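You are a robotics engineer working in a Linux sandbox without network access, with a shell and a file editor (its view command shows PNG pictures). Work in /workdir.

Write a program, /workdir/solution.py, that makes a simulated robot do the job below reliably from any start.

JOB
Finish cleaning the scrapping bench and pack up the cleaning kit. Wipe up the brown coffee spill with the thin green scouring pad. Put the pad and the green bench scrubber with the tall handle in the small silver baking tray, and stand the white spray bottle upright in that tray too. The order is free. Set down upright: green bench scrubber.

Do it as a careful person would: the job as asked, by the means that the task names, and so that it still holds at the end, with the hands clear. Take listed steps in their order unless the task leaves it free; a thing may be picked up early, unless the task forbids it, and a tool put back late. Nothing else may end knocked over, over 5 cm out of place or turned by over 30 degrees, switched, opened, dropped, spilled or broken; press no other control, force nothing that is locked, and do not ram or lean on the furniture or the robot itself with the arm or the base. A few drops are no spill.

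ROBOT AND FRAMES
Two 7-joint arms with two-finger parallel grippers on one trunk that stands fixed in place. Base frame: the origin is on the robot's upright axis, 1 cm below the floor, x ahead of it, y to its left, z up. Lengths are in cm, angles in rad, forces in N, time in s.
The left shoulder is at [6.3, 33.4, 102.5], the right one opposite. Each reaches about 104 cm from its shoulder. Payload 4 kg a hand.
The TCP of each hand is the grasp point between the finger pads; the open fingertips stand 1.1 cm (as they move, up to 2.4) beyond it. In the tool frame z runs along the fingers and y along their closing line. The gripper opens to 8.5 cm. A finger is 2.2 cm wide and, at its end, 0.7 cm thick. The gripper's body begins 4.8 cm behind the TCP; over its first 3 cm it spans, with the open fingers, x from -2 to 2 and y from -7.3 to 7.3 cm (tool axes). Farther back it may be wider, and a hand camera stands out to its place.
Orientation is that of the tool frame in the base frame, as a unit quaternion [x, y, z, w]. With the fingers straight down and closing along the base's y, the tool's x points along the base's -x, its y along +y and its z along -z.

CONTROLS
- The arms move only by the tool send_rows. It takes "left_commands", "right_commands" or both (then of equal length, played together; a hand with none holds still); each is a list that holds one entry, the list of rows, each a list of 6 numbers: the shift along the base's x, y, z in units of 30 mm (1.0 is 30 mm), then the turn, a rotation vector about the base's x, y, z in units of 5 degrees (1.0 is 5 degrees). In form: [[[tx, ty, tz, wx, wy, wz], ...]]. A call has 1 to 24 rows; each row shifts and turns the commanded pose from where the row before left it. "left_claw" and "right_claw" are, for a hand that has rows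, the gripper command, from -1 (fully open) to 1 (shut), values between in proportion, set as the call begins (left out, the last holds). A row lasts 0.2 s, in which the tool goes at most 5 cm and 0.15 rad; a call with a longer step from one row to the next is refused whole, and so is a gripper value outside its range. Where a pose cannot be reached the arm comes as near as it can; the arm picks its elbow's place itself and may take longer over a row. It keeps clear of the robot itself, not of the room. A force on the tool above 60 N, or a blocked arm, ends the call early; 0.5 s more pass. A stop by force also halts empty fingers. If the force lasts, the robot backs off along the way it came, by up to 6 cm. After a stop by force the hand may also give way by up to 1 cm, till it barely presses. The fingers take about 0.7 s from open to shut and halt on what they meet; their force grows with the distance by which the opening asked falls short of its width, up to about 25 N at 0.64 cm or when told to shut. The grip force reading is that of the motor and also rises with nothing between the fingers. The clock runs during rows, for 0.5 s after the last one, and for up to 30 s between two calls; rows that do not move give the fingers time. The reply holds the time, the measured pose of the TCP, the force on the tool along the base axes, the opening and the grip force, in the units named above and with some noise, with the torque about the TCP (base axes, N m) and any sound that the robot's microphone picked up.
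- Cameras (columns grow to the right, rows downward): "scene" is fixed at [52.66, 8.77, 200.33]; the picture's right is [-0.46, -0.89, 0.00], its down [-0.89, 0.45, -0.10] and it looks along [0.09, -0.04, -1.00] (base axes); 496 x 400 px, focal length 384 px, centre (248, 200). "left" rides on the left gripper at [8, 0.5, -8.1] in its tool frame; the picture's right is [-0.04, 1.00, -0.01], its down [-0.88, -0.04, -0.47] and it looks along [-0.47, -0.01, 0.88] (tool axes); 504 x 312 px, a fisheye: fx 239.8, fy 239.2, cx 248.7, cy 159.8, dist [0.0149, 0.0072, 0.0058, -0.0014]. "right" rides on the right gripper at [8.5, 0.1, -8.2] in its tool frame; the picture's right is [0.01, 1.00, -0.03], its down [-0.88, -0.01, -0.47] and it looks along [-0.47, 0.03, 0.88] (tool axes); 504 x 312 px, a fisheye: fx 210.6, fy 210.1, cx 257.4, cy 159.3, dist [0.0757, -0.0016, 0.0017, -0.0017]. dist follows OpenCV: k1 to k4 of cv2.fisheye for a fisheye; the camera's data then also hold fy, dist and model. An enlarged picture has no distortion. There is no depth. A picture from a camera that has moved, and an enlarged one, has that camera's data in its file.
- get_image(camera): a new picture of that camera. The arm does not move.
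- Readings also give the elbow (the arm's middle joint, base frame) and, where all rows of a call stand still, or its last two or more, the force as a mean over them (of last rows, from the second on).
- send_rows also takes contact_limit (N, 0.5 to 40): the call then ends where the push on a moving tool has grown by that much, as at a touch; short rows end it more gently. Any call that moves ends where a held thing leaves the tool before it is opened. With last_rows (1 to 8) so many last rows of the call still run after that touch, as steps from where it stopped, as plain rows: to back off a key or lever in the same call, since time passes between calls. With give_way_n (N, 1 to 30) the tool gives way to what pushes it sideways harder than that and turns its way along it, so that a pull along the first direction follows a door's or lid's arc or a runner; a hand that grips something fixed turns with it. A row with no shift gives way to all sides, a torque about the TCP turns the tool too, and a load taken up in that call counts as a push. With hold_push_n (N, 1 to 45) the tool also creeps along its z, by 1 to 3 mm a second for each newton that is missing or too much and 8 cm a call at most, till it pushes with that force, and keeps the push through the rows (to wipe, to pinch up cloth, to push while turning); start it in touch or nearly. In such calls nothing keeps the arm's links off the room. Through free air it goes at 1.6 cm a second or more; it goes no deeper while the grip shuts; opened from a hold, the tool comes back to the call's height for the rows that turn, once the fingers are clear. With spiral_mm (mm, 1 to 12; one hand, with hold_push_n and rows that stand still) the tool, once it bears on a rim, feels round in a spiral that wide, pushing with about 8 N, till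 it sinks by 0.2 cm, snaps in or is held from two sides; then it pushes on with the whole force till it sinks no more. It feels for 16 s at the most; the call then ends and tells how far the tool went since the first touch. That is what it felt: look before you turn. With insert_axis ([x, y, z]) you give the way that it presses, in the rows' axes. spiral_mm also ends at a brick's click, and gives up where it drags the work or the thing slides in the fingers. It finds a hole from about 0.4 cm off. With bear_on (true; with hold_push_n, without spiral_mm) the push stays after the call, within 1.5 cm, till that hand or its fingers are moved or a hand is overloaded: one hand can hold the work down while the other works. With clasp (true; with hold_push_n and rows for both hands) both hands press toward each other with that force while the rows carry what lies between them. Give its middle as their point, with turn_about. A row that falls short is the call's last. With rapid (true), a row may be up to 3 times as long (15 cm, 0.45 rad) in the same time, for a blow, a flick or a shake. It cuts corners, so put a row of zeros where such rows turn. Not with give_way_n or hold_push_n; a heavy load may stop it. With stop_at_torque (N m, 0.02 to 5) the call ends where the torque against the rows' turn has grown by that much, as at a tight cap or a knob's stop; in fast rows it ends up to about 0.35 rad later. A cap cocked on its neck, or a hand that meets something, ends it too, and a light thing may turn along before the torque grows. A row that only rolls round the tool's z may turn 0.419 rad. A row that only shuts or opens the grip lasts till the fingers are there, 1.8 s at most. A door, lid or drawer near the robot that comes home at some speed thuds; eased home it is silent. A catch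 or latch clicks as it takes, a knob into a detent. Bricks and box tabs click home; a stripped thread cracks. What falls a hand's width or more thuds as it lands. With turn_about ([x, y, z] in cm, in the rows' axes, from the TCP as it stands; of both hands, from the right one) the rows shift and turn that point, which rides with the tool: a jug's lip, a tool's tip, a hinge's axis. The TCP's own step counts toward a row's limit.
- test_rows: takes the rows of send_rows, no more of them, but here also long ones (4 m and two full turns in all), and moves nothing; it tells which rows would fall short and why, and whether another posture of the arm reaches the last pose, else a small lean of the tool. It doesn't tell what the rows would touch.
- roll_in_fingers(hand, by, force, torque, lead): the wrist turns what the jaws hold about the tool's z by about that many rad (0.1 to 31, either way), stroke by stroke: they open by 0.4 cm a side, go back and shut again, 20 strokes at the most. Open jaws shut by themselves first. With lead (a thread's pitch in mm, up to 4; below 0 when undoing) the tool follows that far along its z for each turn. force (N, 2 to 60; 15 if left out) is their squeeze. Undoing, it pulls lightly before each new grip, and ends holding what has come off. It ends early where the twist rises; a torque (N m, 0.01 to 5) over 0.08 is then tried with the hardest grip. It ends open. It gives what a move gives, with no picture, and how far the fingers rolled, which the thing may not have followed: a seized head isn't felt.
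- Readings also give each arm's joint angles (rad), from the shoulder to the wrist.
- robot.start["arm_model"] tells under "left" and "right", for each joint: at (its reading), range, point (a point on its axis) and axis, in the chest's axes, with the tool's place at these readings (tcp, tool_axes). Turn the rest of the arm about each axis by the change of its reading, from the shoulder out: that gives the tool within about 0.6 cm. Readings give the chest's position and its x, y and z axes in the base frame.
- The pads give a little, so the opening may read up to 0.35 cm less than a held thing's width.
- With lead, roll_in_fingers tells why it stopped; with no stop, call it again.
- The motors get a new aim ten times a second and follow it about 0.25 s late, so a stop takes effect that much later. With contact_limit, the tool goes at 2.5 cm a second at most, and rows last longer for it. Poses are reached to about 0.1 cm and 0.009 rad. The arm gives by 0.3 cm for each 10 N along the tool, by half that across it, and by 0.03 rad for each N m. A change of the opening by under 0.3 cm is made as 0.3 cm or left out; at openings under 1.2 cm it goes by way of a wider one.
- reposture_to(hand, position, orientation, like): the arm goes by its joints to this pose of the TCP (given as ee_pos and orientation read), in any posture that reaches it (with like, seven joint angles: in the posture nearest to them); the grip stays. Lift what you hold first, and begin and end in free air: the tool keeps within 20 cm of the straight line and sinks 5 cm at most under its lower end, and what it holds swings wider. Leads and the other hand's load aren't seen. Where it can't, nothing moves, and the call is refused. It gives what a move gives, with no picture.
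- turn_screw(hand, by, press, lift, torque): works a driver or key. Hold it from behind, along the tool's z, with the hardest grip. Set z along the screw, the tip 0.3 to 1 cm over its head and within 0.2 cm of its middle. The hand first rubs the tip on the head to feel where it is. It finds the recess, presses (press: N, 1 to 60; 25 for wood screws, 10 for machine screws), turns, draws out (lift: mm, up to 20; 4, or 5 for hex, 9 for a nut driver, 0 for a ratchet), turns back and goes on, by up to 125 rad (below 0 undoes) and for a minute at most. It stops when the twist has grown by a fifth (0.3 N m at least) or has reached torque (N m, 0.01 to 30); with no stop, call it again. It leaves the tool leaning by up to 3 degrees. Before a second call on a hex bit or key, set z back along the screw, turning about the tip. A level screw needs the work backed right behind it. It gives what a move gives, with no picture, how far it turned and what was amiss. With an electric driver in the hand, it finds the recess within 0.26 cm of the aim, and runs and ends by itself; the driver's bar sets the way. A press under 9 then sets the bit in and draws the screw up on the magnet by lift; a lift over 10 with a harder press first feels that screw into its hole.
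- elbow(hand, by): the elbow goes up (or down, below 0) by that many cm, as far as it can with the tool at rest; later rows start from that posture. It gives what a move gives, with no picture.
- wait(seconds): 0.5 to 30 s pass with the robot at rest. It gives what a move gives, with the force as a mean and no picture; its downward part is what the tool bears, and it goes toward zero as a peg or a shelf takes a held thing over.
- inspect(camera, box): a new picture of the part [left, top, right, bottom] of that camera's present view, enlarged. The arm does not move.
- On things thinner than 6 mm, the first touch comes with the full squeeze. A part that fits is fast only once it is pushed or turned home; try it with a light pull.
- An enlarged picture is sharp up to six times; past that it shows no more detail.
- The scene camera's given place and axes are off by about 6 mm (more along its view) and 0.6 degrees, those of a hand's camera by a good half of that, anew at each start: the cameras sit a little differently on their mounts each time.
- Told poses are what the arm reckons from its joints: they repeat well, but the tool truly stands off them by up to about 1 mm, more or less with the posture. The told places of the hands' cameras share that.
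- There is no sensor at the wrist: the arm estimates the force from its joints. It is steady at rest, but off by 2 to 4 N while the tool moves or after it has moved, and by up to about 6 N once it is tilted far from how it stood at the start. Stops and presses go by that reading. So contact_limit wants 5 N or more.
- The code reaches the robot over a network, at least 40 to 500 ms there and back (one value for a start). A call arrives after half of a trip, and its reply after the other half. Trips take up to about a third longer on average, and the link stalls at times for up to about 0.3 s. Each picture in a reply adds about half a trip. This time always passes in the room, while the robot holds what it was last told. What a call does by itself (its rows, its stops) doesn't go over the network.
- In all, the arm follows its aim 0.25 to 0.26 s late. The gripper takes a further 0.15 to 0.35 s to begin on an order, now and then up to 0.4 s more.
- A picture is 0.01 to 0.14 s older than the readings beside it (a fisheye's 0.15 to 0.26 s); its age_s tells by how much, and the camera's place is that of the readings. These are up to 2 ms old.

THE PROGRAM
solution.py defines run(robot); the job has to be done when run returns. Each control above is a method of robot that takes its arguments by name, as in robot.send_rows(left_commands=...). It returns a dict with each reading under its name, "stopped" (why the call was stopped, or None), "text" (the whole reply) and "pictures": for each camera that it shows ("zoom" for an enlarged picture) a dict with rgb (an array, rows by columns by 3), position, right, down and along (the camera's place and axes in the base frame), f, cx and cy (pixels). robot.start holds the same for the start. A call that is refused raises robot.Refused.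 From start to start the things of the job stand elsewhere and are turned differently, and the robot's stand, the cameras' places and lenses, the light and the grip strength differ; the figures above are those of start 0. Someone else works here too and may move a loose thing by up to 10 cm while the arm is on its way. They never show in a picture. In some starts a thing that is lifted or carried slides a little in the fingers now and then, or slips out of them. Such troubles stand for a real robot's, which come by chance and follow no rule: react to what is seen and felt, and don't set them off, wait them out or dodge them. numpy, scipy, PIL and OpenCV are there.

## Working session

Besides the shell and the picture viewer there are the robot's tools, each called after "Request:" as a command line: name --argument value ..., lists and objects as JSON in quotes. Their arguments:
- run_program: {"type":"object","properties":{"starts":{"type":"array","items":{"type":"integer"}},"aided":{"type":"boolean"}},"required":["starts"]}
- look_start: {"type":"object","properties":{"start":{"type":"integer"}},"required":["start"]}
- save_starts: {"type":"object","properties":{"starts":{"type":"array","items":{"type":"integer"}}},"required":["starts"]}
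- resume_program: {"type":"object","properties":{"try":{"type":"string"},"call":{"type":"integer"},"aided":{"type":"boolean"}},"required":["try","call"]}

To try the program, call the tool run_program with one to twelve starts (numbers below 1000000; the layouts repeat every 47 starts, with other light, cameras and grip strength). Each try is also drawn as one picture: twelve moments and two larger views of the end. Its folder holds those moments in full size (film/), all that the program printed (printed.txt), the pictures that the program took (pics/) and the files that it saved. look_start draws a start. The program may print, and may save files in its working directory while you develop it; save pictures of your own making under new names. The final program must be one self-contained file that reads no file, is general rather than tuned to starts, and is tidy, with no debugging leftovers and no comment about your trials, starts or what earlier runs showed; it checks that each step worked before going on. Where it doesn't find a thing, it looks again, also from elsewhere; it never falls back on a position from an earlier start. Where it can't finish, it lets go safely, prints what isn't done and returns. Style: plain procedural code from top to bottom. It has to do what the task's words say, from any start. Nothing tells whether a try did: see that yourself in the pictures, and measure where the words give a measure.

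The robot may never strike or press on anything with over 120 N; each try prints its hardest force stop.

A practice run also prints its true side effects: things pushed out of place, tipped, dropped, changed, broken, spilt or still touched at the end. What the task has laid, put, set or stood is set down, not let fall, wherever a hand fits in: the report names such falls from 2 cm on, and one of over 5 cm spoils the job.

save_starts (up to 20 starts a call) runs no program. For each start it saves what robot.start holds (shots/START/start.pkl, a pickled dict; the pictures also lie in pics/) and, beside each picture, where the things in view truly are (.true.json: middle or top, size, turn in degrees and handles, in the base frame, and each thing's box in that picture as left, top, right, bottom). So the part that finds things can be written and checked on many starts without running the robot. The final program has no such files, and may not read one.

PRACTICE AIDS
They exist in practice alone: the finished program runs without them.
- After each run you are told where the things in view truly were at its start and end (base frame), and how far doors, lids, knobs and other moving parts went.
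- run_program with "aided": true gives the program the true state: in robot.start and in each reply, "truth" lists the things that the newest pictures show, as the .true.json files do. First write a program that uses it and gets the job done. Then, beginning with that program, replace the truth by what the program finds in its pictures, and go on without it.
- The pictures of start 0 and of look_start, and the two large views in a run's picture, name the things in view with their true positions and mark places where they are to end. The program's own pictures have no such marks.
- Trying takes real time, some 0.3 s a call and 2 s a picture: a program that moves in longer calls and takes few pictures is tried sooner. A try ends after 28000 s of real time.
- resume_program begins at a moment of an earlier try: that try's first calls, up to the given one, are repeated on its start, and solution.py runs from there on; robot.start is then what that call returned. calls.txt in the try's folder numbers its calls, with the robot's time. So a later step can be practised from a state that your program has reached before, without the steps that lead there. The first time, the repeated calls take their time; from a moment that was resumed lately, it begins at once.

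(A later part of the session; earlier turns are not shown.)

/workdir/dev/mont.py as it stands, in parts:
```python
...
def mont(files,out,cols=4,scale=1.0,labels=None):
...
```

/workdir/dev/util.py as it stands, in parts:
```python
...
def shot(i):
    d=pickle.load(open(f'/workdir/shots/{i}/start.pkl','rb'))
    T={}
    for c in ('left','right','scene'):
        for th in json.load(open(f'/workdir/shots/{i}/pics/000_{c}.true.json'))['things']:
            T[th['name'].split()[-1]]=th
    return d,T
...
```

```bash
cd /workdir && ls -la . dev dev/src runs && cat dev/src/10_geometry.py dev/src/20_arms.py
```

```text
.:
total 44
drwxr-xr-x  7 agent agent  4096 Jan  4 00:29 .
drwxr-xr-x 22 root  root   4096 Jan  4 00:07 ..
drwxr-xr-x  3 agent agent  4096 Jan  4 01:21 dev
drwxr-xr-x  2 agent agent  4096 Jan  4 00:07 pics
drwxr-xr-x 12 agent agent  4096 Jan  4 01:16 runs
drwxr-xr-x 32 agent agent  4096 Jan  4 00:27 shots
-rw-r--r--  1 agent agent 13876 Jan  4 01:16 solution.py
drwxr-xr-x  3 agent agent  4096 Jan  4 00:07 start0

dev:
total 5220
drwxr-xr-x 3 agent agent    4096 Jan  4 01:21 .
drwxr-xr-x 7 agent agent    4096 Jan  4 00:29 ..
-rw-r--r-- 1 agent agent    3714 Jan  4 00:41 base0.py
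-rw-r--r-- 1 agent agent    1528 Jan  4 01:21 grasptab.py
-rw-r--r-- 1 agent agent      90 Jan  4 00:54 head0.py
-rw-r--r-- 1 agent agent    1585 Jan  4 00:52 kin0.py
-rw-r--r-- 1 agent agent   11821 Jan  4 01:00 lib0.py
-rw-r--r-- 1 agent agent 1996532 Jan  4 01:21 m0.png
-rw-r--r-- 1 agent agent 3294965 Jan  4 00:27 m1.png
-rw-r--r-- 1 agent agent     629 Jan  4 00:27 mont.py
drwxr-xr-x 2 agent agent    4096 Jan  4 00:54 src
-rw-r--r-- 1 agent agent    3094 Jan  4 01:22 util.py

dev/src:
total 20
drwxr-xr-x 2 agent agent 4096 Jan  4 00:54 .
drwxr-xr-x 3 agent agent 4096 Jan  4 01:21 ..
-rw-r--r-- 1 agent agent 2479 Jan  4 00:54 10_geometry.py
-rw-r--r-- 1 agent agent 4621 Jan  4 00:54 20_arms.py

runs:
total 48
drwxr-xr-x 12 agent agent 4096 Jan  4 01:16 .
drwxr-xr-x  7 agent agent 4096 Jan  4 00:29 ..
drwxr-xr-x  4 agent agent 4096 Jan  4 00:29 003_start0
drwxr-xr-x  4 agent agent 4096 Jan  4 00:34 004_start4
drwxr-xr-x  4 agent agent 4096 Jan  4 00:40 005_start4
drwxr-xr-x  4 agent agent 4096 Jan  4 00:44 006_start4
drwxr-xr-x  4 agent agent 4096 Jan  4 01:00 007_start4
drwxr-xr-x  4 agent agent 4096 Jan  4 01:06 008_start4
drwxr-xr-x  4 agent agent 4096 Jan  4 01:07 009_start4
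drwxr-xr-x  4 agent agent 4096 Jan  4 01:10 010_start4
drwxr-xr-x  4 agent agent 4096 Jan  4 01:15 011_start4
drwxr-xr-x  4 agent agent 4096 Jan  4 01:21 012_start4
# ---------------------------------------------------------------- geometry

def turn(axes, degrees):
    return Rotation.from_euler(axes, degrees, degrees=True).as_matrix()


def frame(position=(0, 0, 0), rotation=np.eye(3)):
    """One 4x4 pose, or a stack of them."""
    position, rotation = np.asarray(position, float), np.asarray(rotation, float)
    pose = np.zeros(np.broadcast_shapes(position.shape[:-1], rotation.shape[:-2]) + (4, 4))
    pose[..., :3, :3], pose[..., :3, 3], pose[..., 3, 3] = rotation, position, 1.0
    return pose


def shifted(pose, by):
    return frame(pose[..., :3, 3] + np.asarray(by, float), pose[..., :3, :3])


def placed(pose, points):
    """Points given in the frame of each pose, in the base frame."""
    return np.asarray(points, float) @ np.swapaxes(pose[..., :3, :3], -1, -2) + pose[..., None, :3, 3]


def heading(degrees):
    angle = np.radians(degrees)
    return np.stack([np.cos(angle), np.sin(angle), 0 * angle], -1)


def bearing(vector):
    return np.degrees(np.arctan2(vector[..., 1], vector[..., 0]))


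def wrap(degrees, period=360.0):
    return (degrees + period / 2) % period - period / 2


def length(vector):
    return np.linalg.norm(vector, axis=-1)


def turn_between(first, second):
    """Rotation vectors, in base axes, that lead from the first poses to the second."""
    change = second[..., :3, :3] @ np.swapaxes(first[..., :3, :3], -1, -2)
    return Rotation.from_matrix(change.reshape(-1, 3, 3)).as_rotvec().reshape(change.shape[:-1])


def between(first, second, steps):
    """Evenly spaced poses after the first, up to and with the second."""
    first, second = np.broadcast_arrays(first, second)
    share = np.arange(1, steps + 1)[:, None] / steps
    turns = turn_between(first, second)[..., None, :] * share
    rotation = Rotation.from_rotvec(turns.reshape(-1, 3)).as_matrix().reshape(turns.shape + (3,))
    start, end = first[..., None, :3, 3], second[..., None, :3, 3]
    return frame(start + share * (end - start), rotation @ first[..., None, :3, :3])


def combinations(*choices):
    """Every combination of the choices, as one flat array for each."""
    return [values.ravel() for values in np.meshgrid(*choices, indexing="ij")]


def aim(azimuth, pitch, roll=0.0):
    """Tool axes: fingers toward azimuth, pitch below level, camera on top at no roll."""
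    angles = np.stack(np.broadcast_arrays(azimuth, np.add(pitch, 90.0), np.add(roll, 180.0)), -1)
    return turn("ZYZ", angles)

# ---------------------------------------------------------------- arm kinematics

def read_arm(start, hand):
    """The joints of one arm, in the base frame."""
    model = start["arm_model"][hand]
    chest = frame(start["chest position"], Rotation.from_matrix(np.transpose(start["chest axes"])).as_matrix())
    axes = np.array(model["axis"]) @ chest[:3, :3].T
    arm = {"at": np.array(model["at"]), "range": np.array(model["range"]),
           "points": placed(chest, model["point"]), "axes": axes / length(axes)[:, None],
           "tool": chest @ frame(model["tcp"], Rotation.from_matrix(np.transpose(model["tool_axes"])).as_matrix())}
    points, axes, tool = chain(arm, np.zeros(7))
    arm.update(shoulder=points[1], signs=np.sign(axes.sum(1)), straight=tool[:3, :3],
               bones=np.diff([points[1, 2], points[3, 2], points[5, 2], tool[2, 3]]))
    return arm


def chain(arm, joints):
    """Joint places, joint axes and tool pose for each set of joint angles."""
    rotation = np.broadcast_to(np.eye(3), joints.shape[:-1] + (3, 3))
    shift = np.zeros(joints.shape[:-1] + (3,))
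    points, axes = [], []
    for index, (point, axis) in enumerate(zip(arm["points"], arm["axes"])):
        points.append(rotation @ point + shift)
        axes.append(rotation @ axis)
        angle = (joints[..., index] - arm["at"][index])[..., None, None]
        cross = np.cross(np.eye(3), axis)
        rotation = rotation @ (np.eye(3) + np.sin(angle) * cross + (1 - np.cos(angle)) * (cross @ cross))
        shift = points[-1] - rotation @ point
    return np.stack(points, -2), np.stack(axes, -2), frame(shift, rotation) @ arm["tool"]


def settle(arm, joints, goal, rounds):
    """The least joint motion toward the goal poses, and the miss that remains."""
    for count in range(rounds + 1):
        points, axes, tool = chain(arm, joints)
        twist = np.cross(tool[..., :3, :3], goal[..., :3, :3], axis=-2).sum(-1) / 2
        error = np.concatenate([(goal[..., :3, 3] - tool[..., :3, 3]) / 100, twist], -1)
        if count == rounds:
            return joints, 100 * length(error)
        effect = np.concatenate([np.cross(axes, tool[..., None, :3, 3] - points) / 100, axes], -1)
        square = np.swapaxes(effect, -1, -2) @ effect + 2e-5 * np.eye(6)
        step = (effect @ np.linalg.solve(square, error[..., None]))[..., 0]
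        joints = joints + step / np.maximum(1.0, np.abs(step).max(-1, keepdims=True) / 0.5)


def slack(arm, joints, miss):
    """How far the joints are from their ends; below zero where the pose is out of reach."""
    room = np.minimum(joints - arm["range"][:, 0], arm["range"][:, 1] - joints)
    room[..., 3] = np.minimum(room[..., 3], joints[..., 3] - LEAST_ELBOW_BEND)
    room[..., ::2] -= ROLL_JOINT_RESERVE
    return np.where(miss < 0.3, room.min(-1), -1.0)


def posture(arm, goals, swivel=0.0):
    """Joint angles and slack for a stack of poses, the elbow swivelled from its highest place."""
    upper, fore, hand = arm["bones"]
    reach = goals[:, :3, 3] - hand * goals[:, :3, 2] - arm["shoulder"]
    span = length(reach)
    bend = np.arccos(np.clip((span ** 2 - upper ** 2 - fore ** 2) / (2 * upper * fore), -0.95, 0.99))
    lean = np.arccos(reach[:, 2] / span) - np.arctan2(fore * np.sin(bend), upper + fore * np.cos(bend))
    shoulder = (Rotation.from_rotvec(reach * (np.radians(swivel) / span)[:, None])
                * Rotation.from_euler("ZY", np.column_stack([np.radians(bearing(reach)), lean])))
    forearm = (shoulder * Rotation.from_rotvec(bend[:, None] * [0, 1, 0])).as_matrix()
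    wrist = np.swapaxes(forearm, 1, 2) @ goals[:, :3, :3] @ arm["straight"].T
    triples = []
    for m in (shoulder.as_matrix(), wrist):
        one, other = (np.column_stack([np.arctan2(sign * m[:, 1, 2], sign * m[:, 0, 2]),
                                       sign * np.arccos(np.clip(m[:, 2, 2], -1, 1)),
                                       np.arctan2(sign * m[:, 2, 1], -sign * m[:, 2, 0])]) for sign in (1, -1))
        triples.append(np.where((length(one) < length(other))[:, None], one, other))
    joints, miss = settle(arm, np.column_stack([triples[0], bend, triples[1]]) * arm["signs"], goals, 5)
    return joints, slack(arm, joints, miss)


def track(arm, joints, paths):
    """The joint angles that rows along each path lead to, and the least slack on the way."""
    trail, least = [], np.inf
    for index in range(paths.shape[-3]):
        joints, miss = settle(arm, joints, paths[..., index, :, :], 3)
        trail.append(joints)
        least = np.minimum(least, slack(arm, joints, miss))
    return np.stack(trail, -2), least
```

```bash
cd /workdir && cat dev/util.py dev/mont.py && cat shots/4/pics/000_scene.true.json | head -120; ls shots/4 shots/4/pics
```

```text
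import json,pickle,cv2,numpy as np,glob,os
from mont import mont
def shot(i):
    d=pickle.load(open(f'/workdir/shots/{i}/start.pkl','rb'))
    T={}
    for c in ('left','right','scene'):
        for th in json.load(open(f'/workdir/shots/{i}/pics/000_{c}.true.json'))['things']:
            T[th['name'].split()[-1]]=th
    return d,T
def loadpic(path):
    j=json.load(open(path[:-4]+'.json'))
    p={k:(np.array(v) if isinstance(v,list) else v) for k,v in j.items()}
    p['rgb']=cv2.imread(path)[:,:,::-1].copy()
    return p
def project(p,P):
    d=np.asarray(P,float)-p['position']
    x,y,z=d@p['right'],d@p['down'],d@p['along']
    if p.get('model')=='fisheye':
        r=np.hypot(x,y)+1e-9; th=np.arctan2(r,z); k=p['dist']
        td=th*(1+k[0]*th**2+k[1]*th**4+k[2]*th**6+k[3]*th**8)
        return np.stack([p['cx']+p['f']*td*x/r,p['cy']+p['fy']*td*y/r],-1)
    z=np.maximum(z,1e-3)
    return np.stack([p['cx']+p['f']*x/z,p['cy']+p.get('fy',p['f'])*y/z],-1)
def ortho(p,z,xr=(0,125),yr=(-120,90),res=0.45):
    xs=np.arange(xr[1],xr[0],-res);ys=np.arange(yr[1],yr[0],-res)
    X,Y=np.meshgrid(xs,ys,indexing='ij')
    uv=project(p,np.stack([X,Y,np.full_like(X,z)],-1)).astype(np.float32)
    return cv2.remap(p['rgb'],uv[...,0],uv[...,1],cv2.INTER_LINEAR)
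def ray(p,uv):
    uv=np.asarray(uv,float)
    x=(uv[...,0]-p['cx'])/p['f'];y=(uv[...,1]-p['cy'])/p.get('fy',p['f'])
    if p.get('model')=='fisheye':
        td=np.hypot(x,y)+1e-9;th=td.copy();k=p['dist']
        for _ in range(20): th=td/(1+k[0]*th**2+k[1]*th**4+k[2]*th**6+k[3]*th**8)
        x,y,z=np.sin(th)*x/td,np.sin(th)*y/td,np.cos(th)
    else: z=np.ones_like(x)
    d=x[...,None]*p['right']+y[...,None]*p['down']+z[...,None]*p['along']
    return d/np.linalg.norm(d,axis=-1,keepdims=True)
def tri(obs):
    A=np.zeros((3,3));b=np.zeros(3)
    for p,uv in obs:
        d=ray(p,uv);M=np.eye(3)-np.outer(d,d);A+=M;b+=M@p['position']
    return np.linalg.solve(A,b)
def plane(p,o,ex,ey,xr,yr,res):
    xs=np.arange(xr[0],xr[1],res);ys=np.arange(yr[1],yr[0],-res)
    X,Y=np.meshgrid(xs,ys)
    uv=project(p,np.asarray(o)+X[...,None]*np.asarray(ex)+Y[...,None]*np.asarray(ey)).astype(np.float32)-0.5
    im=cv2.remap(p['rgb'],uv[...,0],uv[...,1],cv2.INTER_CUBIC)[:,:,::-1].copy()
    return im
def grid(im,xr,yr,res,step=1):
    o=im.copy()
    for x in range(int(np.ceil(xr[0])),int(xr[1])+1,step):
        u=int(round((x-xr[0])/res)); cv2.line(o,(u,0),(u,im.shape[0]),(255,0,0) if x%5 else (0,0,255),1); cv2.putText(im,str(x),(u+1,im.shape[0]-3),0,0.35,(0,255,255))
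    for y in range(int(np.ceil(yr[0])),int(yr[1])+1,step):
        v=int(round((yr[1]-y)/res)); cv2.line(o,(0,v),(im.shape[1],v),(255,0,0) if y%5 else (0,0,255),1); cv2.putText(im,str(y),(1,v-1),0,0.35,(0,255,255))
    return cv2.addWeighted(im,.75,o,.25,0)
def truepose(T,n):
    from scipy.spatial.transform import Rotation as Rot
    t=T[n];F=np.eye(4);F[:3,:3]=Rot.from_euler('z',t['yaw'],degrees=True).as_matrix()
    F[:3,3]=t['centre'][:2]+[t['foot_top_z'][0]+(0.13 if n=='scrubber' else 0)]
    if n=='bottle': F[:3,3]+=0.3*F[:3,0]
    return F
import sys,cv2,numpy as np
def mont(files,out,cols=4,scale=1.0,labels=None):
    ims=[cv2.imread(f) if isinstance(f,str) else f for f in files]
    h=max(i.shape[0] for i in ims);w=max(i.shape[1] for i in ims)
    rows=(len(ims)+cols-1)//cols
    M=np.zeros((rows*h,cols*w,3),np.uint8)
    for k,i in enumerate(ims):
        r,c=divmod(k,cols); i=i.copy()
        cv2.putText(i,str(labels[k] if labels else k),(4,18),0,0.6,(0,255,255),2)
        M[r*h:r*h+i.shape[0],c*w:c*w+i.shape[1]]=i
    if scale!=1: M=cv2.resize(M,None,fx=scale,fy=scale,interpolation=cv2.INTER_AREA if scale<1 else cv2.INTER_CUBIC)
    cv2.imwrite(out,M)
{"time_s": 0.0, "things": [{"name": "scouring pad", "centre": [81.5, -12.7, 93.1], "size": [15.0, 10.0, 0.9], "yaw": 112.0, "tilt": 0, "foot_top_z": [92.7, 93.6], "box": [264, 133, 334, 193]}, {"name": "baking tray", "centre": [65.8, 24.0, 93.6], "size": [30.0, 22.0, 2.0], "yaw": 52.0, "tilt": 0, "foot_top_z": [92.6, 94.6], "box": [85, 189, 241, 323]}, {"name": "bench scrubber", "centre": [95.6, 23.7, 102.8], "size": [17.0, 8.2, 20.6], "yaw": -118.0, "tilt": 0, "foot_top_z": [92.5, 113.1], "box": [95, 89, 183, 164]}, {"name": "sanitiser bottle", "centre": [91.4, -30.4, 106.1], "size": [11.1, 5.8, 27.0], "yaw": -92.0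, "tilt": 0, "foot_top_z": [92.6, 119.6], "box": [335, 44, 397, 126]}]}shots/4:
pics
start.pkl

shots/4/pics:
000_left.json
000_left.png
000_left.true.json
000_right.json
000_right.png
000_right.true.json
000_scene.json
000_scene.png
000_scene.true.json
```

```bash
cd /workdir && cat dev/base0.py dev/head0.py; sed -n '/def move/,$p' dev/lib0.py | tail -60; cat dev/grasptab.py; tail -50 solution.py
```

```text
import numpy as np, time, pickle, cv2
from scipy.spatial.transform import Rotation as Rot
S={}
def tool(az,pitch,roll=0.0):
    a,p=np.radians(az),np.radians(pitch)
    z=np.array([np.cos(p)*np.cos(a),np.cos(p)*np.sin(a),-np.sin(p)])
    x=np.array([np.sin(p)*np.cos(a),np.sin(p)*np.sin(a),np.cos(p)])
    return np.column_stack([x,np.cross(z,x),z])@Rot.from_euler('z',roll,degrees=True).as_matrix()
def note(r,tag=''):
    if 'left_ee_pos' in r: S['r']=r
    if 'truth' in r:
        for t in r['truth']: S.setdefault('T',{})[t['name'].split()[-1]]=t
    return r
def pose(h):
    r=S['r']; return np.array(r[h+'_ee_pos']),Rot.from_quat(r[h+'_orientation']).as_matrix()
def show(h,tag,things=('pad',)):
    r=S['r']
    print(tag,'t',r['t'],r[h+'_ee_pos'],'F',r[h+'_contact_force'],'w',r[h+'_width'],r[h+'_grasp_force'],'q',r[h+'_joint angles'],'el',r[h+'_elbow'],r['stopped'],[(n,S['T'][n]['centre'],S['T'][n].get('yaw'),S['T'][n].get('tilt')) for n in things if n in S.get('T',{})])
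def move(robot,h,p=None,R=None,step=3.0,turn=0.12,claw=None,still=0,**kw):
    p0,R0=pose(h)
    d=np.zeros(3) if p is None else np.asarray(p,float)-p0
    w=np.zeros(3) if R is None else Rot.from_matrix(R@R0.T).as_rotvec()
    n=max(1,int(np.ceil(max(np.linalg.norm(d)/step,np.linalg.norm(w)/turn))))
    rows=[list(map(float,np.r_[d/n/3,np.degrees(w)/n/5]))]*n+[[0.0]*6]*still
    if claw is not None: kw[h+'_claw']=claw
    for i in range(0,len(rows),24):
        r=note(robot.send_rows(**{h+'_commands':[rows[i:i+24]]},**kw))
        if r['stopped']: break
    return r
def rel(robot,h,d,**kw):
    return move(robot,h,pose(h)[0]+np.array(d,float),**kw)
def repost(robot,h,p,R,like=None):
    kw={} if like is None else {'like':like}
    return note(robot.reposture_to(hand=h,position=list(map(float,p)),orientation=list(map(float,Rot.from_matrix(R).as_quat())),**kw))
def project(p,P):
    d=np.asarray(P,float)-p['position']
    x,y,z=d@p['right'],d@p['down'],d@p['along']
    return np.stack([p['cx']+p['f']*x/z,p['cy']+p['f']*y/z],-1)
def zoom(robot,P,half):
    u,v=project(robot.start['pictures']['scene'],P)
    return note(robot.inspect(camera='scene',box=[max(0,int(u-half*1.24)),max(0,int(v-half)),min(496,int(u+half*1.24)),min(400,int(v+half))]))
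def trial(robot,h,tag,d,**kw):
    p0=pose(h)[0]; c0=np.array(S['T']['pad']['centre']); t=time.time(); t0=S['r']['t']
    r=rel(robot,h,d,**kw)
    p1=pose(h)[0]; c1=np.array(S['T']['pad']['centre'])
    print(tag,d,kw,'hand',np.round(p1-p0,1),'pad',np.round(c1-c0,1),'yaw',S['T']['pad']['yaw'],'z',p1[2],'F',r[h+'_contact_force'],r[h+'_width'],(r['stopped'] or '')[:75],'sim %.1f real %.1f'%(r['t']-t0,time.time()-t))
def press(robot,h,R,claw,lim=6):
    rel(robot,h,[0,0,2.0],claw=claw)
    c=np.array(S['T']['pad']['centre'])
    move(robot,h,c+[0,0,3.3 if claw>0 else 2.8],R)
    f=S['r'][h+'_contact_force']
    r=rel(robot,h,[0,0,-2],step=0.25,contact_limit=lim)
    print('press',f,r[h+'_contact_force'],r[h+'_ee_pos'],c)
def fproject(p,P):
    d=np.asarray(P,float)-p['position']
    x,y,z=d@p['right'],d@p['down'],d@p['along']
    r=np.hypot(x,y)+1e-9; th=np.arctan2(r,z); k=p['dist']
    td=th*(1+k[0]*th**2+k[1]*th**4+k[2]*th**6+k[3]*th**8)
    return np.stack([p['cx']+p['f']*td*x/r,p['cy']+p['fy']*td*y/r],-1)
def hzoom(robot,h,pic,P,rad):
    u,v=fproject(pic,P); half=pic['f']*rad/np.linalg.norm(np.array(P)-pic['position'])
    box=[max(0,int(u-half)),max(0,int(v-half)),min(504,int(u+half)),min(312,int(v+half))]
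    try:
        r=note(robot.inspect(camera=h,box=box)); z=r['pictures']['zoom']
        print('zoom',h,box,r['text'],z['rgb'].shape,z['f'],z['cx'],z['cy'],z['along'],pic['along'])
    except robot.Refused as e: print('refused',box,e)
from scipy.spatial.transform import Rotation
LEAST_ELBOW_BEND=0.15;ROLL_JOINT_RESERVE=0.2
        twist = np.cross(tool[..., :3, :3], goal[..., :3, :3], axis=-2).sum(-1) / 2
        error = np.concatenate([(goal[..., :3, 3] - tool[..., :3, 3]) / 100, twist], -1)
        if count == rounds:
            return joints, 100 * length(error)
        effect = np.concatenate([np.cross(axes, tool[..., None, :3, 3] - points) / 100, axes], -1)
        square = np.swapaxes(effect, -1, -2) @ effect + 2e-5 * np.eye(6)
        step = (effect @ np.linalg.solve(square, error[..., None]))[..., 0]
        joints = joints + step / np.maximum(1.0, np.abs(step).max(-1, keepdims=True) / 0.5)


def slack(arm, joints, miss):
    """How far the joints are from their ends; below zero where the pose is out of reach."""
    room = np.minimum(joints - arm["range"][:, 0], arm["range"][:, 1] - joints)
    room[..., 3] = np.minimum(room[..., 3], joints[..., 3] - LEAST_ELBOW_BEND)
    room[..., ::2] -= ROLL_JOINT_RESERVE
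    return np.where(miss < 0.3, room.min(-1), -1.0)


def posture(arm, goals, swivel=0.0):
    """Joint angles and slack for a stack of poses, the elbow swivelled from its highest place."""
    upper, fore, hand = arm["bones"]
    reach = goals[:, :3, 3] - hand * goals[:, :3, 2] - arm["shoulder"]
    span = length(reach)
    bend = np.arccos(np.clip((span ** 2 - upper ** 2 - fore ** 2) / (2 * upper * fore), -0.95, 0.99))
    lean = np.arccos(reach[:, 2] / span) - np.arctan2(fore * np.sin(bend), upper + fore * np.cos(bend))
    shoulder = (Rotation.from_rotvec(reach * (np.radians(swivel) / span)[:, None])
                * Rotation.from_euler("ZY", np.column_stack([np.radians(bearing(reach)), lean])))
    forearm = (shoulder * Rotation.from_rotvec(bend[:, None] * [0, 1, 0])).as_matrix()
    wrist = np.swapaxes(forearm, 1, 2) @ goals[:, :3, :3] @ arm["straight"].T
    triples = []
    for m in (shoulder.as_matrix(), wrist):
        one, other = (np.column_stack([np.arctan2(sign * m[:, 1, 2], sign * m[:, 0, 2]),
                                       sign * np.arccos(np.clip(m[:, 2, 2], -1, 1)),
                                       np.arctan2(sign * m[:, 2, 1], -sign * m[:, 2, 0])]) for sign in (1, -1))
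        triples.append(np.where((length(one) < length(other))[:, None], one, other))
    joints, miss = settle(arm, np.column_stack([triples[0], bend, triples[1]]) * arm["signs"], goals, 5)
    return joints, slack(arm, joints, miss)


def track(arm, joints, paths):
    """The joint angles that rows along each path lead to, and the least slack on the way."""
    trail, least = [], np.inf
    for index in range(paths.shape[-3]):
        joints, miss = settle(arm, joints, paths[..., index, :, :], 3)
        trail.append(joints)
        least = np.minimum(least, slack(arm, joints, miss))
    return np.stack(trail, -2), least

def go(robot,h,T,sw=0):
    a=read_arm(robot.start,h); q,s=posture(a,T[None],sw); t0=S['r']['t']; q0=np.array(S['r'][h+'_joint angles']); p0=pose(h)[0]
    repost(robot,h,T[:3,3],T[:3,:3],like=q[0].tolist())
    print('go dq',np.round(q[0]-q0,2),'dist',round(length(T[:3,3]-p0)),'dt',round(S['r']['t']-t0,1),'qerr',np.abs(q[0]-S['r'][h+'_joint angles']).max().round(2),S['r']['stopped'])
def path(robot,h,poses,**kw):
    cur=frame(*pose(h)); rows=[]
    for T in poses:
        rows.append(np.r_[(T[:3,3]-cur[:3,3])/3,np.degrees(turn_between(cur,T))/5].tolist()); cur=T
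    return note(robot.send_rows(**{h+'_commands':[rows]},**kw))
def show(h,tag,things=('pad',)):
    r=S['r']
    print(tag,'t',r['t'],r[h+'_ee_pos'],'F',r[h+'_contact_force'],'w',r[h+'_width'],r[h+'_grasp_force'],(r['stopped'] or '')[:70],[(S['T'][n]['centre'],S['T'][n].get('yaw'),S['T'][n].get('tilt')) for n in things if n in S.get('T',{})])
from lib0 import *
def box(P,c,h,a=0):
    d=(P-np.array(c))@turn('x',-a); q=np.abs(d)-h
    return length(np.maximum(q,0))+np.minimum(q.max(-1),0)
def grip(P,w):
    P=P.copy();P[...,1]=np.abs(P[...,1])
    a=np.arcsin((w/2-0.47)/5.7);pz=-7.3+5.7*np.cos(a);tip=pz+4.05
    k=np.array([0,5.9+0.5*w/8.5,-6.2-2*w/8.5]);f=np.array([0,w/2+2.6,pz-0.5]);d=f-k
    return np.min([box(P,[0,w/2+0.68,tip-1.9],[1.1,.68,1.9]),box(P,[0,(1.27+w/2+.8)/2,(pz-7.3)/2],[1.95,.6,3.4],np.degrees(a)),
      box(P,[0,w/2+1.7,pz],[1.35,1.5,.9]),box(P,(k+f)/2,[1.35,.7,length(d)/2+.6],np.degrees(np.arctan2(d[1],d[2]))),
      box(P,[0,0,-6.5],[2,4,1.7]),box(P,[0,0,-11],[3.7,4,3]),box(P,[8.3,0,-9.4],[1.8,1.5,1.8])],0)
trig=np.array([[np.interp(z,[20.1,22,24.5],[-4.1,-4.3,-3.6])+dx,dy,z] for z in np.arange(20.1,24.6,.4) for dx in(-.35,.35) for dy in (-.6,0,.6)])
head=np.array([[x,y,z] for x in np.arange(-5.85,4,.5) for y in (-1.3,0,1.3) for z in (np.interp(x,[-5.85,-4.5,-1,2,3.5],[25.2,24.8,23.8,23.7,22.6]),np.interp(x,[2.5,3.9],[27,23.3]))])
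P=np.vstack([trig,head])
B=np.arange(0,181,15);print('beta          ',' '.join('%5d'%b for b in B))
for s in (0.5,1.0):
 for z in (18.4,19.2):
  for pitch in (-16,-8,0,10,20):
    row=[]
    for b in B:
        R=aim(-b,pitch);c=np.array([0,0,z])-s*R[:,2]
        m=min(grip((P-c)@R,w).min() for w in np.linspace(2.9,8.5,12))
        m=min(m,min(grip((P-c+k*heading(-b))@R,8.5).min() for k in np.arange(0,10,.5)))
        row.append(m)
    print(s,z,'%4d'%pitch,' ',' '.join('%5.1f'%b for b in row))
        least = np.minimum(least, slack(arm, joints, miss))
    return np.stack(trail, -2), least

def go(robot,h,T,sw=0):
    a=read_arm(robot.start,h); q,s=posture(a,T[None],sw); t0=S['r']['t']; q0=np.array(S['r'][h+'_joint angles']); p0=pose(h)[0]
    repost(robot,h,T[:3,3],T[:3,:3],like=q[0].tolist())
    print('go dq',np.round(q[0]-q0,2),'dist',round(length(T[:3,3]-p0)),'dt',round(S['r']['t']-t0,1),'qerr',np.abs(q[0]-S['r'][h+'_joint angles']).max().round(2),S['r']['stopped'])
def path(robot,h,poses,**kw):
    cur=frame(*pose(h)); rows=[]
    for T in poses:
        rows.append(np.r_[(T[:3,3]-cur[:3,3])/3,np.degrees(turn_between(cur,T))/5].tolist()); cur=T
    return note(robot.send_rows(**{h+'_commands':[rows]},**kw))
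def show(h,tag,things=('pad',)):
    r=S['r']
    print(tag,'t',r['t'],r[h+'_ee_pos'],'F',r[h+'_contact_force'],'w',r[h+'_width'],r[h+'_grasp_force'],(r['stopped'] or '')[:70],[(S['T'][n]['centre'],S['T'][n].get('yaw'),S['T'][n].get('tilt')) for n in things if n in S.get('T',{})])
def run(robot):
    note(robot.start); h='right'; Z=92.6
    row=[0,0,0,0,0,-4.0]
    note(robot.send_rows(left_commands=[[row]*8],right_commands=[[row]*8])); print(S['r']['left_joint angles'],S['r']['right_joint angles'],S['r']['t'])
    go(robot,h,frame([70,-30.4,Z+18],aim(0,0)))
    B=('bottle',)
    for az,pitch,z,az2,to in ((0,0,18.0,-45,[76,-42]),(0,0,17.5,-45,None),(0,0,17.3,-40,None),(50,8,17.3,5,None)):
        b=S['T']['bottle']; c=np.array(b['centre'])+0.3*heading(b['yaw']); c[2]=Z+z
        print('beta',wrap(b['yaw']-az),'pitch',pitch,'z',z)
        R=aim(az,pitch); c=c-0.5*R[:,2]
        move(robot,h,c-11*R[:,2],R,step=4.5,turn=0.14)
        move(robot,h,c,step=2); show(h,' in',B)
        move(robot,h,claw=1); show(h,' shut',B)
        robot.get_image(camera=h)
        rel(robot,h,[0,0,3],step=1); show(h,' up',B)
        p=pose(h)[0]
        if to: p[:2]=to
        move(robot,h,p,aim(az2,pitch)); show(h,' moved',B)
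        rel(robot,h,[0,0,-3],step=0.6); show(h,' down',B)
        move(robot,h,claw=-1); show(h,' open',B)
        rel(robot,h,-11*aim(az2,pitch)[:,2]); note(robot.get_image(camera=h)); show(h,' back',B)
    move(robot,h,[55,-50,120],aim(0,30),step=4.5)
    h='left';B=('scrubber',)
    note(robot.get_image(camera='scene')); b=S['T']['scrubber']; F=frame(b['centre'][:2]+[Z],turn('z',b['yaw']))
    c=placed(F,[[-5.55,0,16.5]])[0]; ax=F[:3,:3]@[-0.39,0,0.92]
    z=aim(-5,30)[:,2]; y=np.cross(z,ax); y/=length(y); R=np.column_stack([np.cross(y,z),y,z])
    go(robot,h,frame(c-11*z,R)); robot.get_image(camera=h)
    move(robot,h,c-0.3*z,step=2); show(h,' in',B)
    move(robot,h,claw=1); show(h,' shut',B); robot.get_image(camera=h)
    rel(robot,h,[-1,0,4],step=1); show(h,' up',B)
    G=frame([65.8,24,Z+0.4+3.6],turn('z',-128))@np.linalg.inv(F)@frame(c-0.3*z,R)
    move(robot,h,G[:3,3],G[:3,:3]); show(h,' moved',B); robot.get_image(camera=h)
    rel(robot,h,[0,0,-4.5],step=0.3,contact_limit=5); show(h,' down',B)
    move(robot,h,claw=-1); show(h,' open',B)
    rel(robot,h,-11*G[:3,2]); show(h,' back',B)
```

```bash
cd /workdir/dev && python -c "
from util import *
ims=[cv2.imread(f'../shots/{i}/pics/000_scene.png') for i in range(0,16)]
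mont(ims,'m0.png',4)
ims=[cv2.imread(f'../shots/{i}/pics/000_scene.png') for i in range(16,30)]
mont(ims,'m1.png',4,labels=list(range(16,30)))
for i in range(30):
    d,T=shot(i)
    print(i,{k:(v['centre'][:2],v.get('yaw')) for k,v in T.items() if k!='trigger'})
"
```

```text
0 {'pad': ([84.2, -5.9], 164.0), 'tray': ([62.2, 25.4], 24.0), 'scrubber': ([90.3, 11.6], 59.0), 'bottle': ([83.4, -25.4], -67.0)}
1 {'pad': ([80.2, -16.8], 96.0), 'tray': ([58.0, 39.5], 124.0), 'scrubber': ([93.1, 15.0], 38.0), 'bottle': ([97.6, -5.2], 79.0)}
2 {'pad': ([80.4, 4.0], -27.0), 'tray': ([62.3, 27.5], 82.0), 'scrubber': ([92.8, 32.4], 111.0), 'bottle': ([89.2, -22.2], 157.0)}
3 {'pad': ([49.1, -73.5], -89.0), 'tray': ([63.8, -29.0], 155.0), 'scrubber': ([93.1, -36.6], -20.0), 'bottle': ([59.6, -86.2], -33.0)}
4 {'pad': ([81.5, -12.7], 112.0), 'tray': ([65.8, 24.0], 52.0), 'scrubber': ([95.6, 23.7], -118.0), 'bottle': ([91.4, -30.4], -92.0)}
5 {'pad': ([73.4, -19.8], -134.0), 'tray': ([57.8, 11.0], -166.0), 'scrubber': ([89.7, 29.9], -32.0), 'bottle': ([75.9, -39.0], 31.0)}
6 {'pad': ([81.3, -21.3], -103.0), 'tray': ([56.8, 26.1], -81.0), 'scrubber': ([76.0, 26.4], 94.0), 'bottle': ([93.5, -15.2], 126.0)}
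7 {'pad': ([78.2, -23.6], 111.0), 'tray': ([64.5, 20.3], 50.0), 'scrubber': ([93.5, 15.1], 152.0), 'bottle': ([89.2, -15.8], 100.0)}
8 {'pad': ([73.2, -11.5], 147.0), 'tray': ([61.4, 14.2], 168.0), 'scrubber': ([73.3, 35.0], -145.0), 'bottle': ([94.2, -36.7], -157.0)}
9 {'pad': ([58.4, -0.2], -6.0), 'tray': ([60.4, 25.2], 174.0), 'scrubber': ([87.0, -42.9], 24.0), 'bottle': ([91.0, 26.9], -73.0)}
10 {'pad': ([76.2, -22.0], 13.0), 'tray': ([63.5, 27.1], 25.0), 'scrubber': ([84.5, -1.7], 97.0), 'bottle': ([98.1, -31.4], -58.0)}
11 {'pad': ([91.1, -4.5], 168.0), 'tray': ([64.2, 14.6], 3.0), 'scrubber': ([88.2, 16.8], -82.0), 'bottle': ([80.2, -15.6], 16.0)}
12 {'pad': ([83.2, -41.8], -173.0), 'tray': ([85.2, 3.9], -133.0), 'scrubber': ([93.1, -25.1], 42.0), 'bottle': ([69.7, -76.9], 56.0)}
13 {'pad': ([73.0, -15.7], -107.0), 'tray': ([66.6, 22.8], 79.0), 'scrubber': ([94.4, 13.1], -35.0), 'bottle': ([87.6, -14.8], -7.0)}
14 {'pad': ([85.4, -11.2], 136.0), 'tray': ([59.6, 13.1], -94.0), 'scrubber': ([86.1, -29.0], 26.0), 'bottle': ([89.7, 20.4], 45.0)}
15 {'pad': ([48.0, -72.2], -151.0), 'tray': ([64.2, -29.6], -88.0), 'scrubber': ([67.9, -57.6], -106.0), 'bottle': ([68.2, -75.7], -148.0)}
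16 {'pad': ([49.6, -62.8], -173.0), 'tray': ([54.8, -34.0], -47.0), 'scrubber': ([94.1, -39.5], -58.0), 'bottle': ([54.1, -90.5], 116.0)}
17 {'pad': ([74.6, -14.4], 99.0), 'tray': ([64.9, 26.1], -145.0), 'scrubber': ([93.2, 10.8], -132.0), 'bottle': ([96.3, -7.4], -46.0)}
18 {'pad': ([65.2, 8.6], 20.0), 'tray': ([51.2, 36.9], 69.0), 'scrubber': ([90.5, -19.7], 97.0), 'bottle': ([80.6, 37.2], -88.0)}
19 {'pad': ([91.2, -21.5], 15.0), 'tray': ([58.5, 25.7], -141.0), 'scrubber': ([85.2, 14.9], -86.0), 'bottle': ([85.4, -35.4], 121.0)}
20 {'pad': ([77.3, -8.5], 146.0), 'tray': ([63.6, 30.6], -74.0), 'scrubber': ([87.9, 45.9], -110.0), 'bottle': ([93.7, 8.1], 178.0)}
21 {'pad': ([100.3, -4.4], -86.0), 'tray': ([63.4, 12.8], -160.0), 'scrubber': ([92.2, 15.9], 56.0), 'bottle': ([83.5, -21.5], 120.0)}
22 {'pad': ([77.8, -23.1], -112.0), 'tray': ([64.7, 22.5], -99.0), 'scrubber': ([97.5, -6.8], -127.0), 'bottle': ([86.6, 25.3], -83.0)}
23 {'pad': ([54.6, -67.6], 80.0), 'tray': ([65.2, -20.3], 89.0), 'scrubber': ([93.1, -32.1], -135.0), 'bottle': ([59.4, -87.8], -158.0)}
24 {'pad': ([82.9, -3.6], 114.0), 'tray': ([52.5, 29.3], -19.0), 'scrubber': ([85.2, 27.5], 91.0), 'bottle': ([99.8, -11.4], -137.0)}
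25 {'pad': ([91.0, 3.4], -91.0), 'tray': ([62.5, 28.1], -5.0), 'scrubber': ([90.3, 42.6], -131.0), 'bottle': ([86.2, -12.0], -34.0)}
26 {'pad': ([89.1, 18.4], -60.0), 'tray': ([62.0, 32.2], 110.0), 'scrubber': ([85.2, 44.2], 38.0), 'bottle': ([97.0, -28.9], -178.0)}
27 {'pad': ([86.1, -18.9], 74.0), 'tray': ([63.2, 24.0], 72.0), 'scrubber': ([89.3, 26.9], -29.0), 'bottle': ([88.5, 0.5], -84.0)}
28 {'pad': ([90.6, 14.9], -26.0), 'tray': ([58.4, 23.4], 1.0), 'scrubber': ([67.4, 54.2], 79.0), 'bottle': ([99.4, -17.7], -11.0)}
29 {'pad': ([74.2, -11.9], 144.0), 'tray': ([58.6, 21.6], -136.0), 'scrubber': ([85.6, 17.7], 179.0), 'bottle': ([92.6, -8.3], 98.0)}
```

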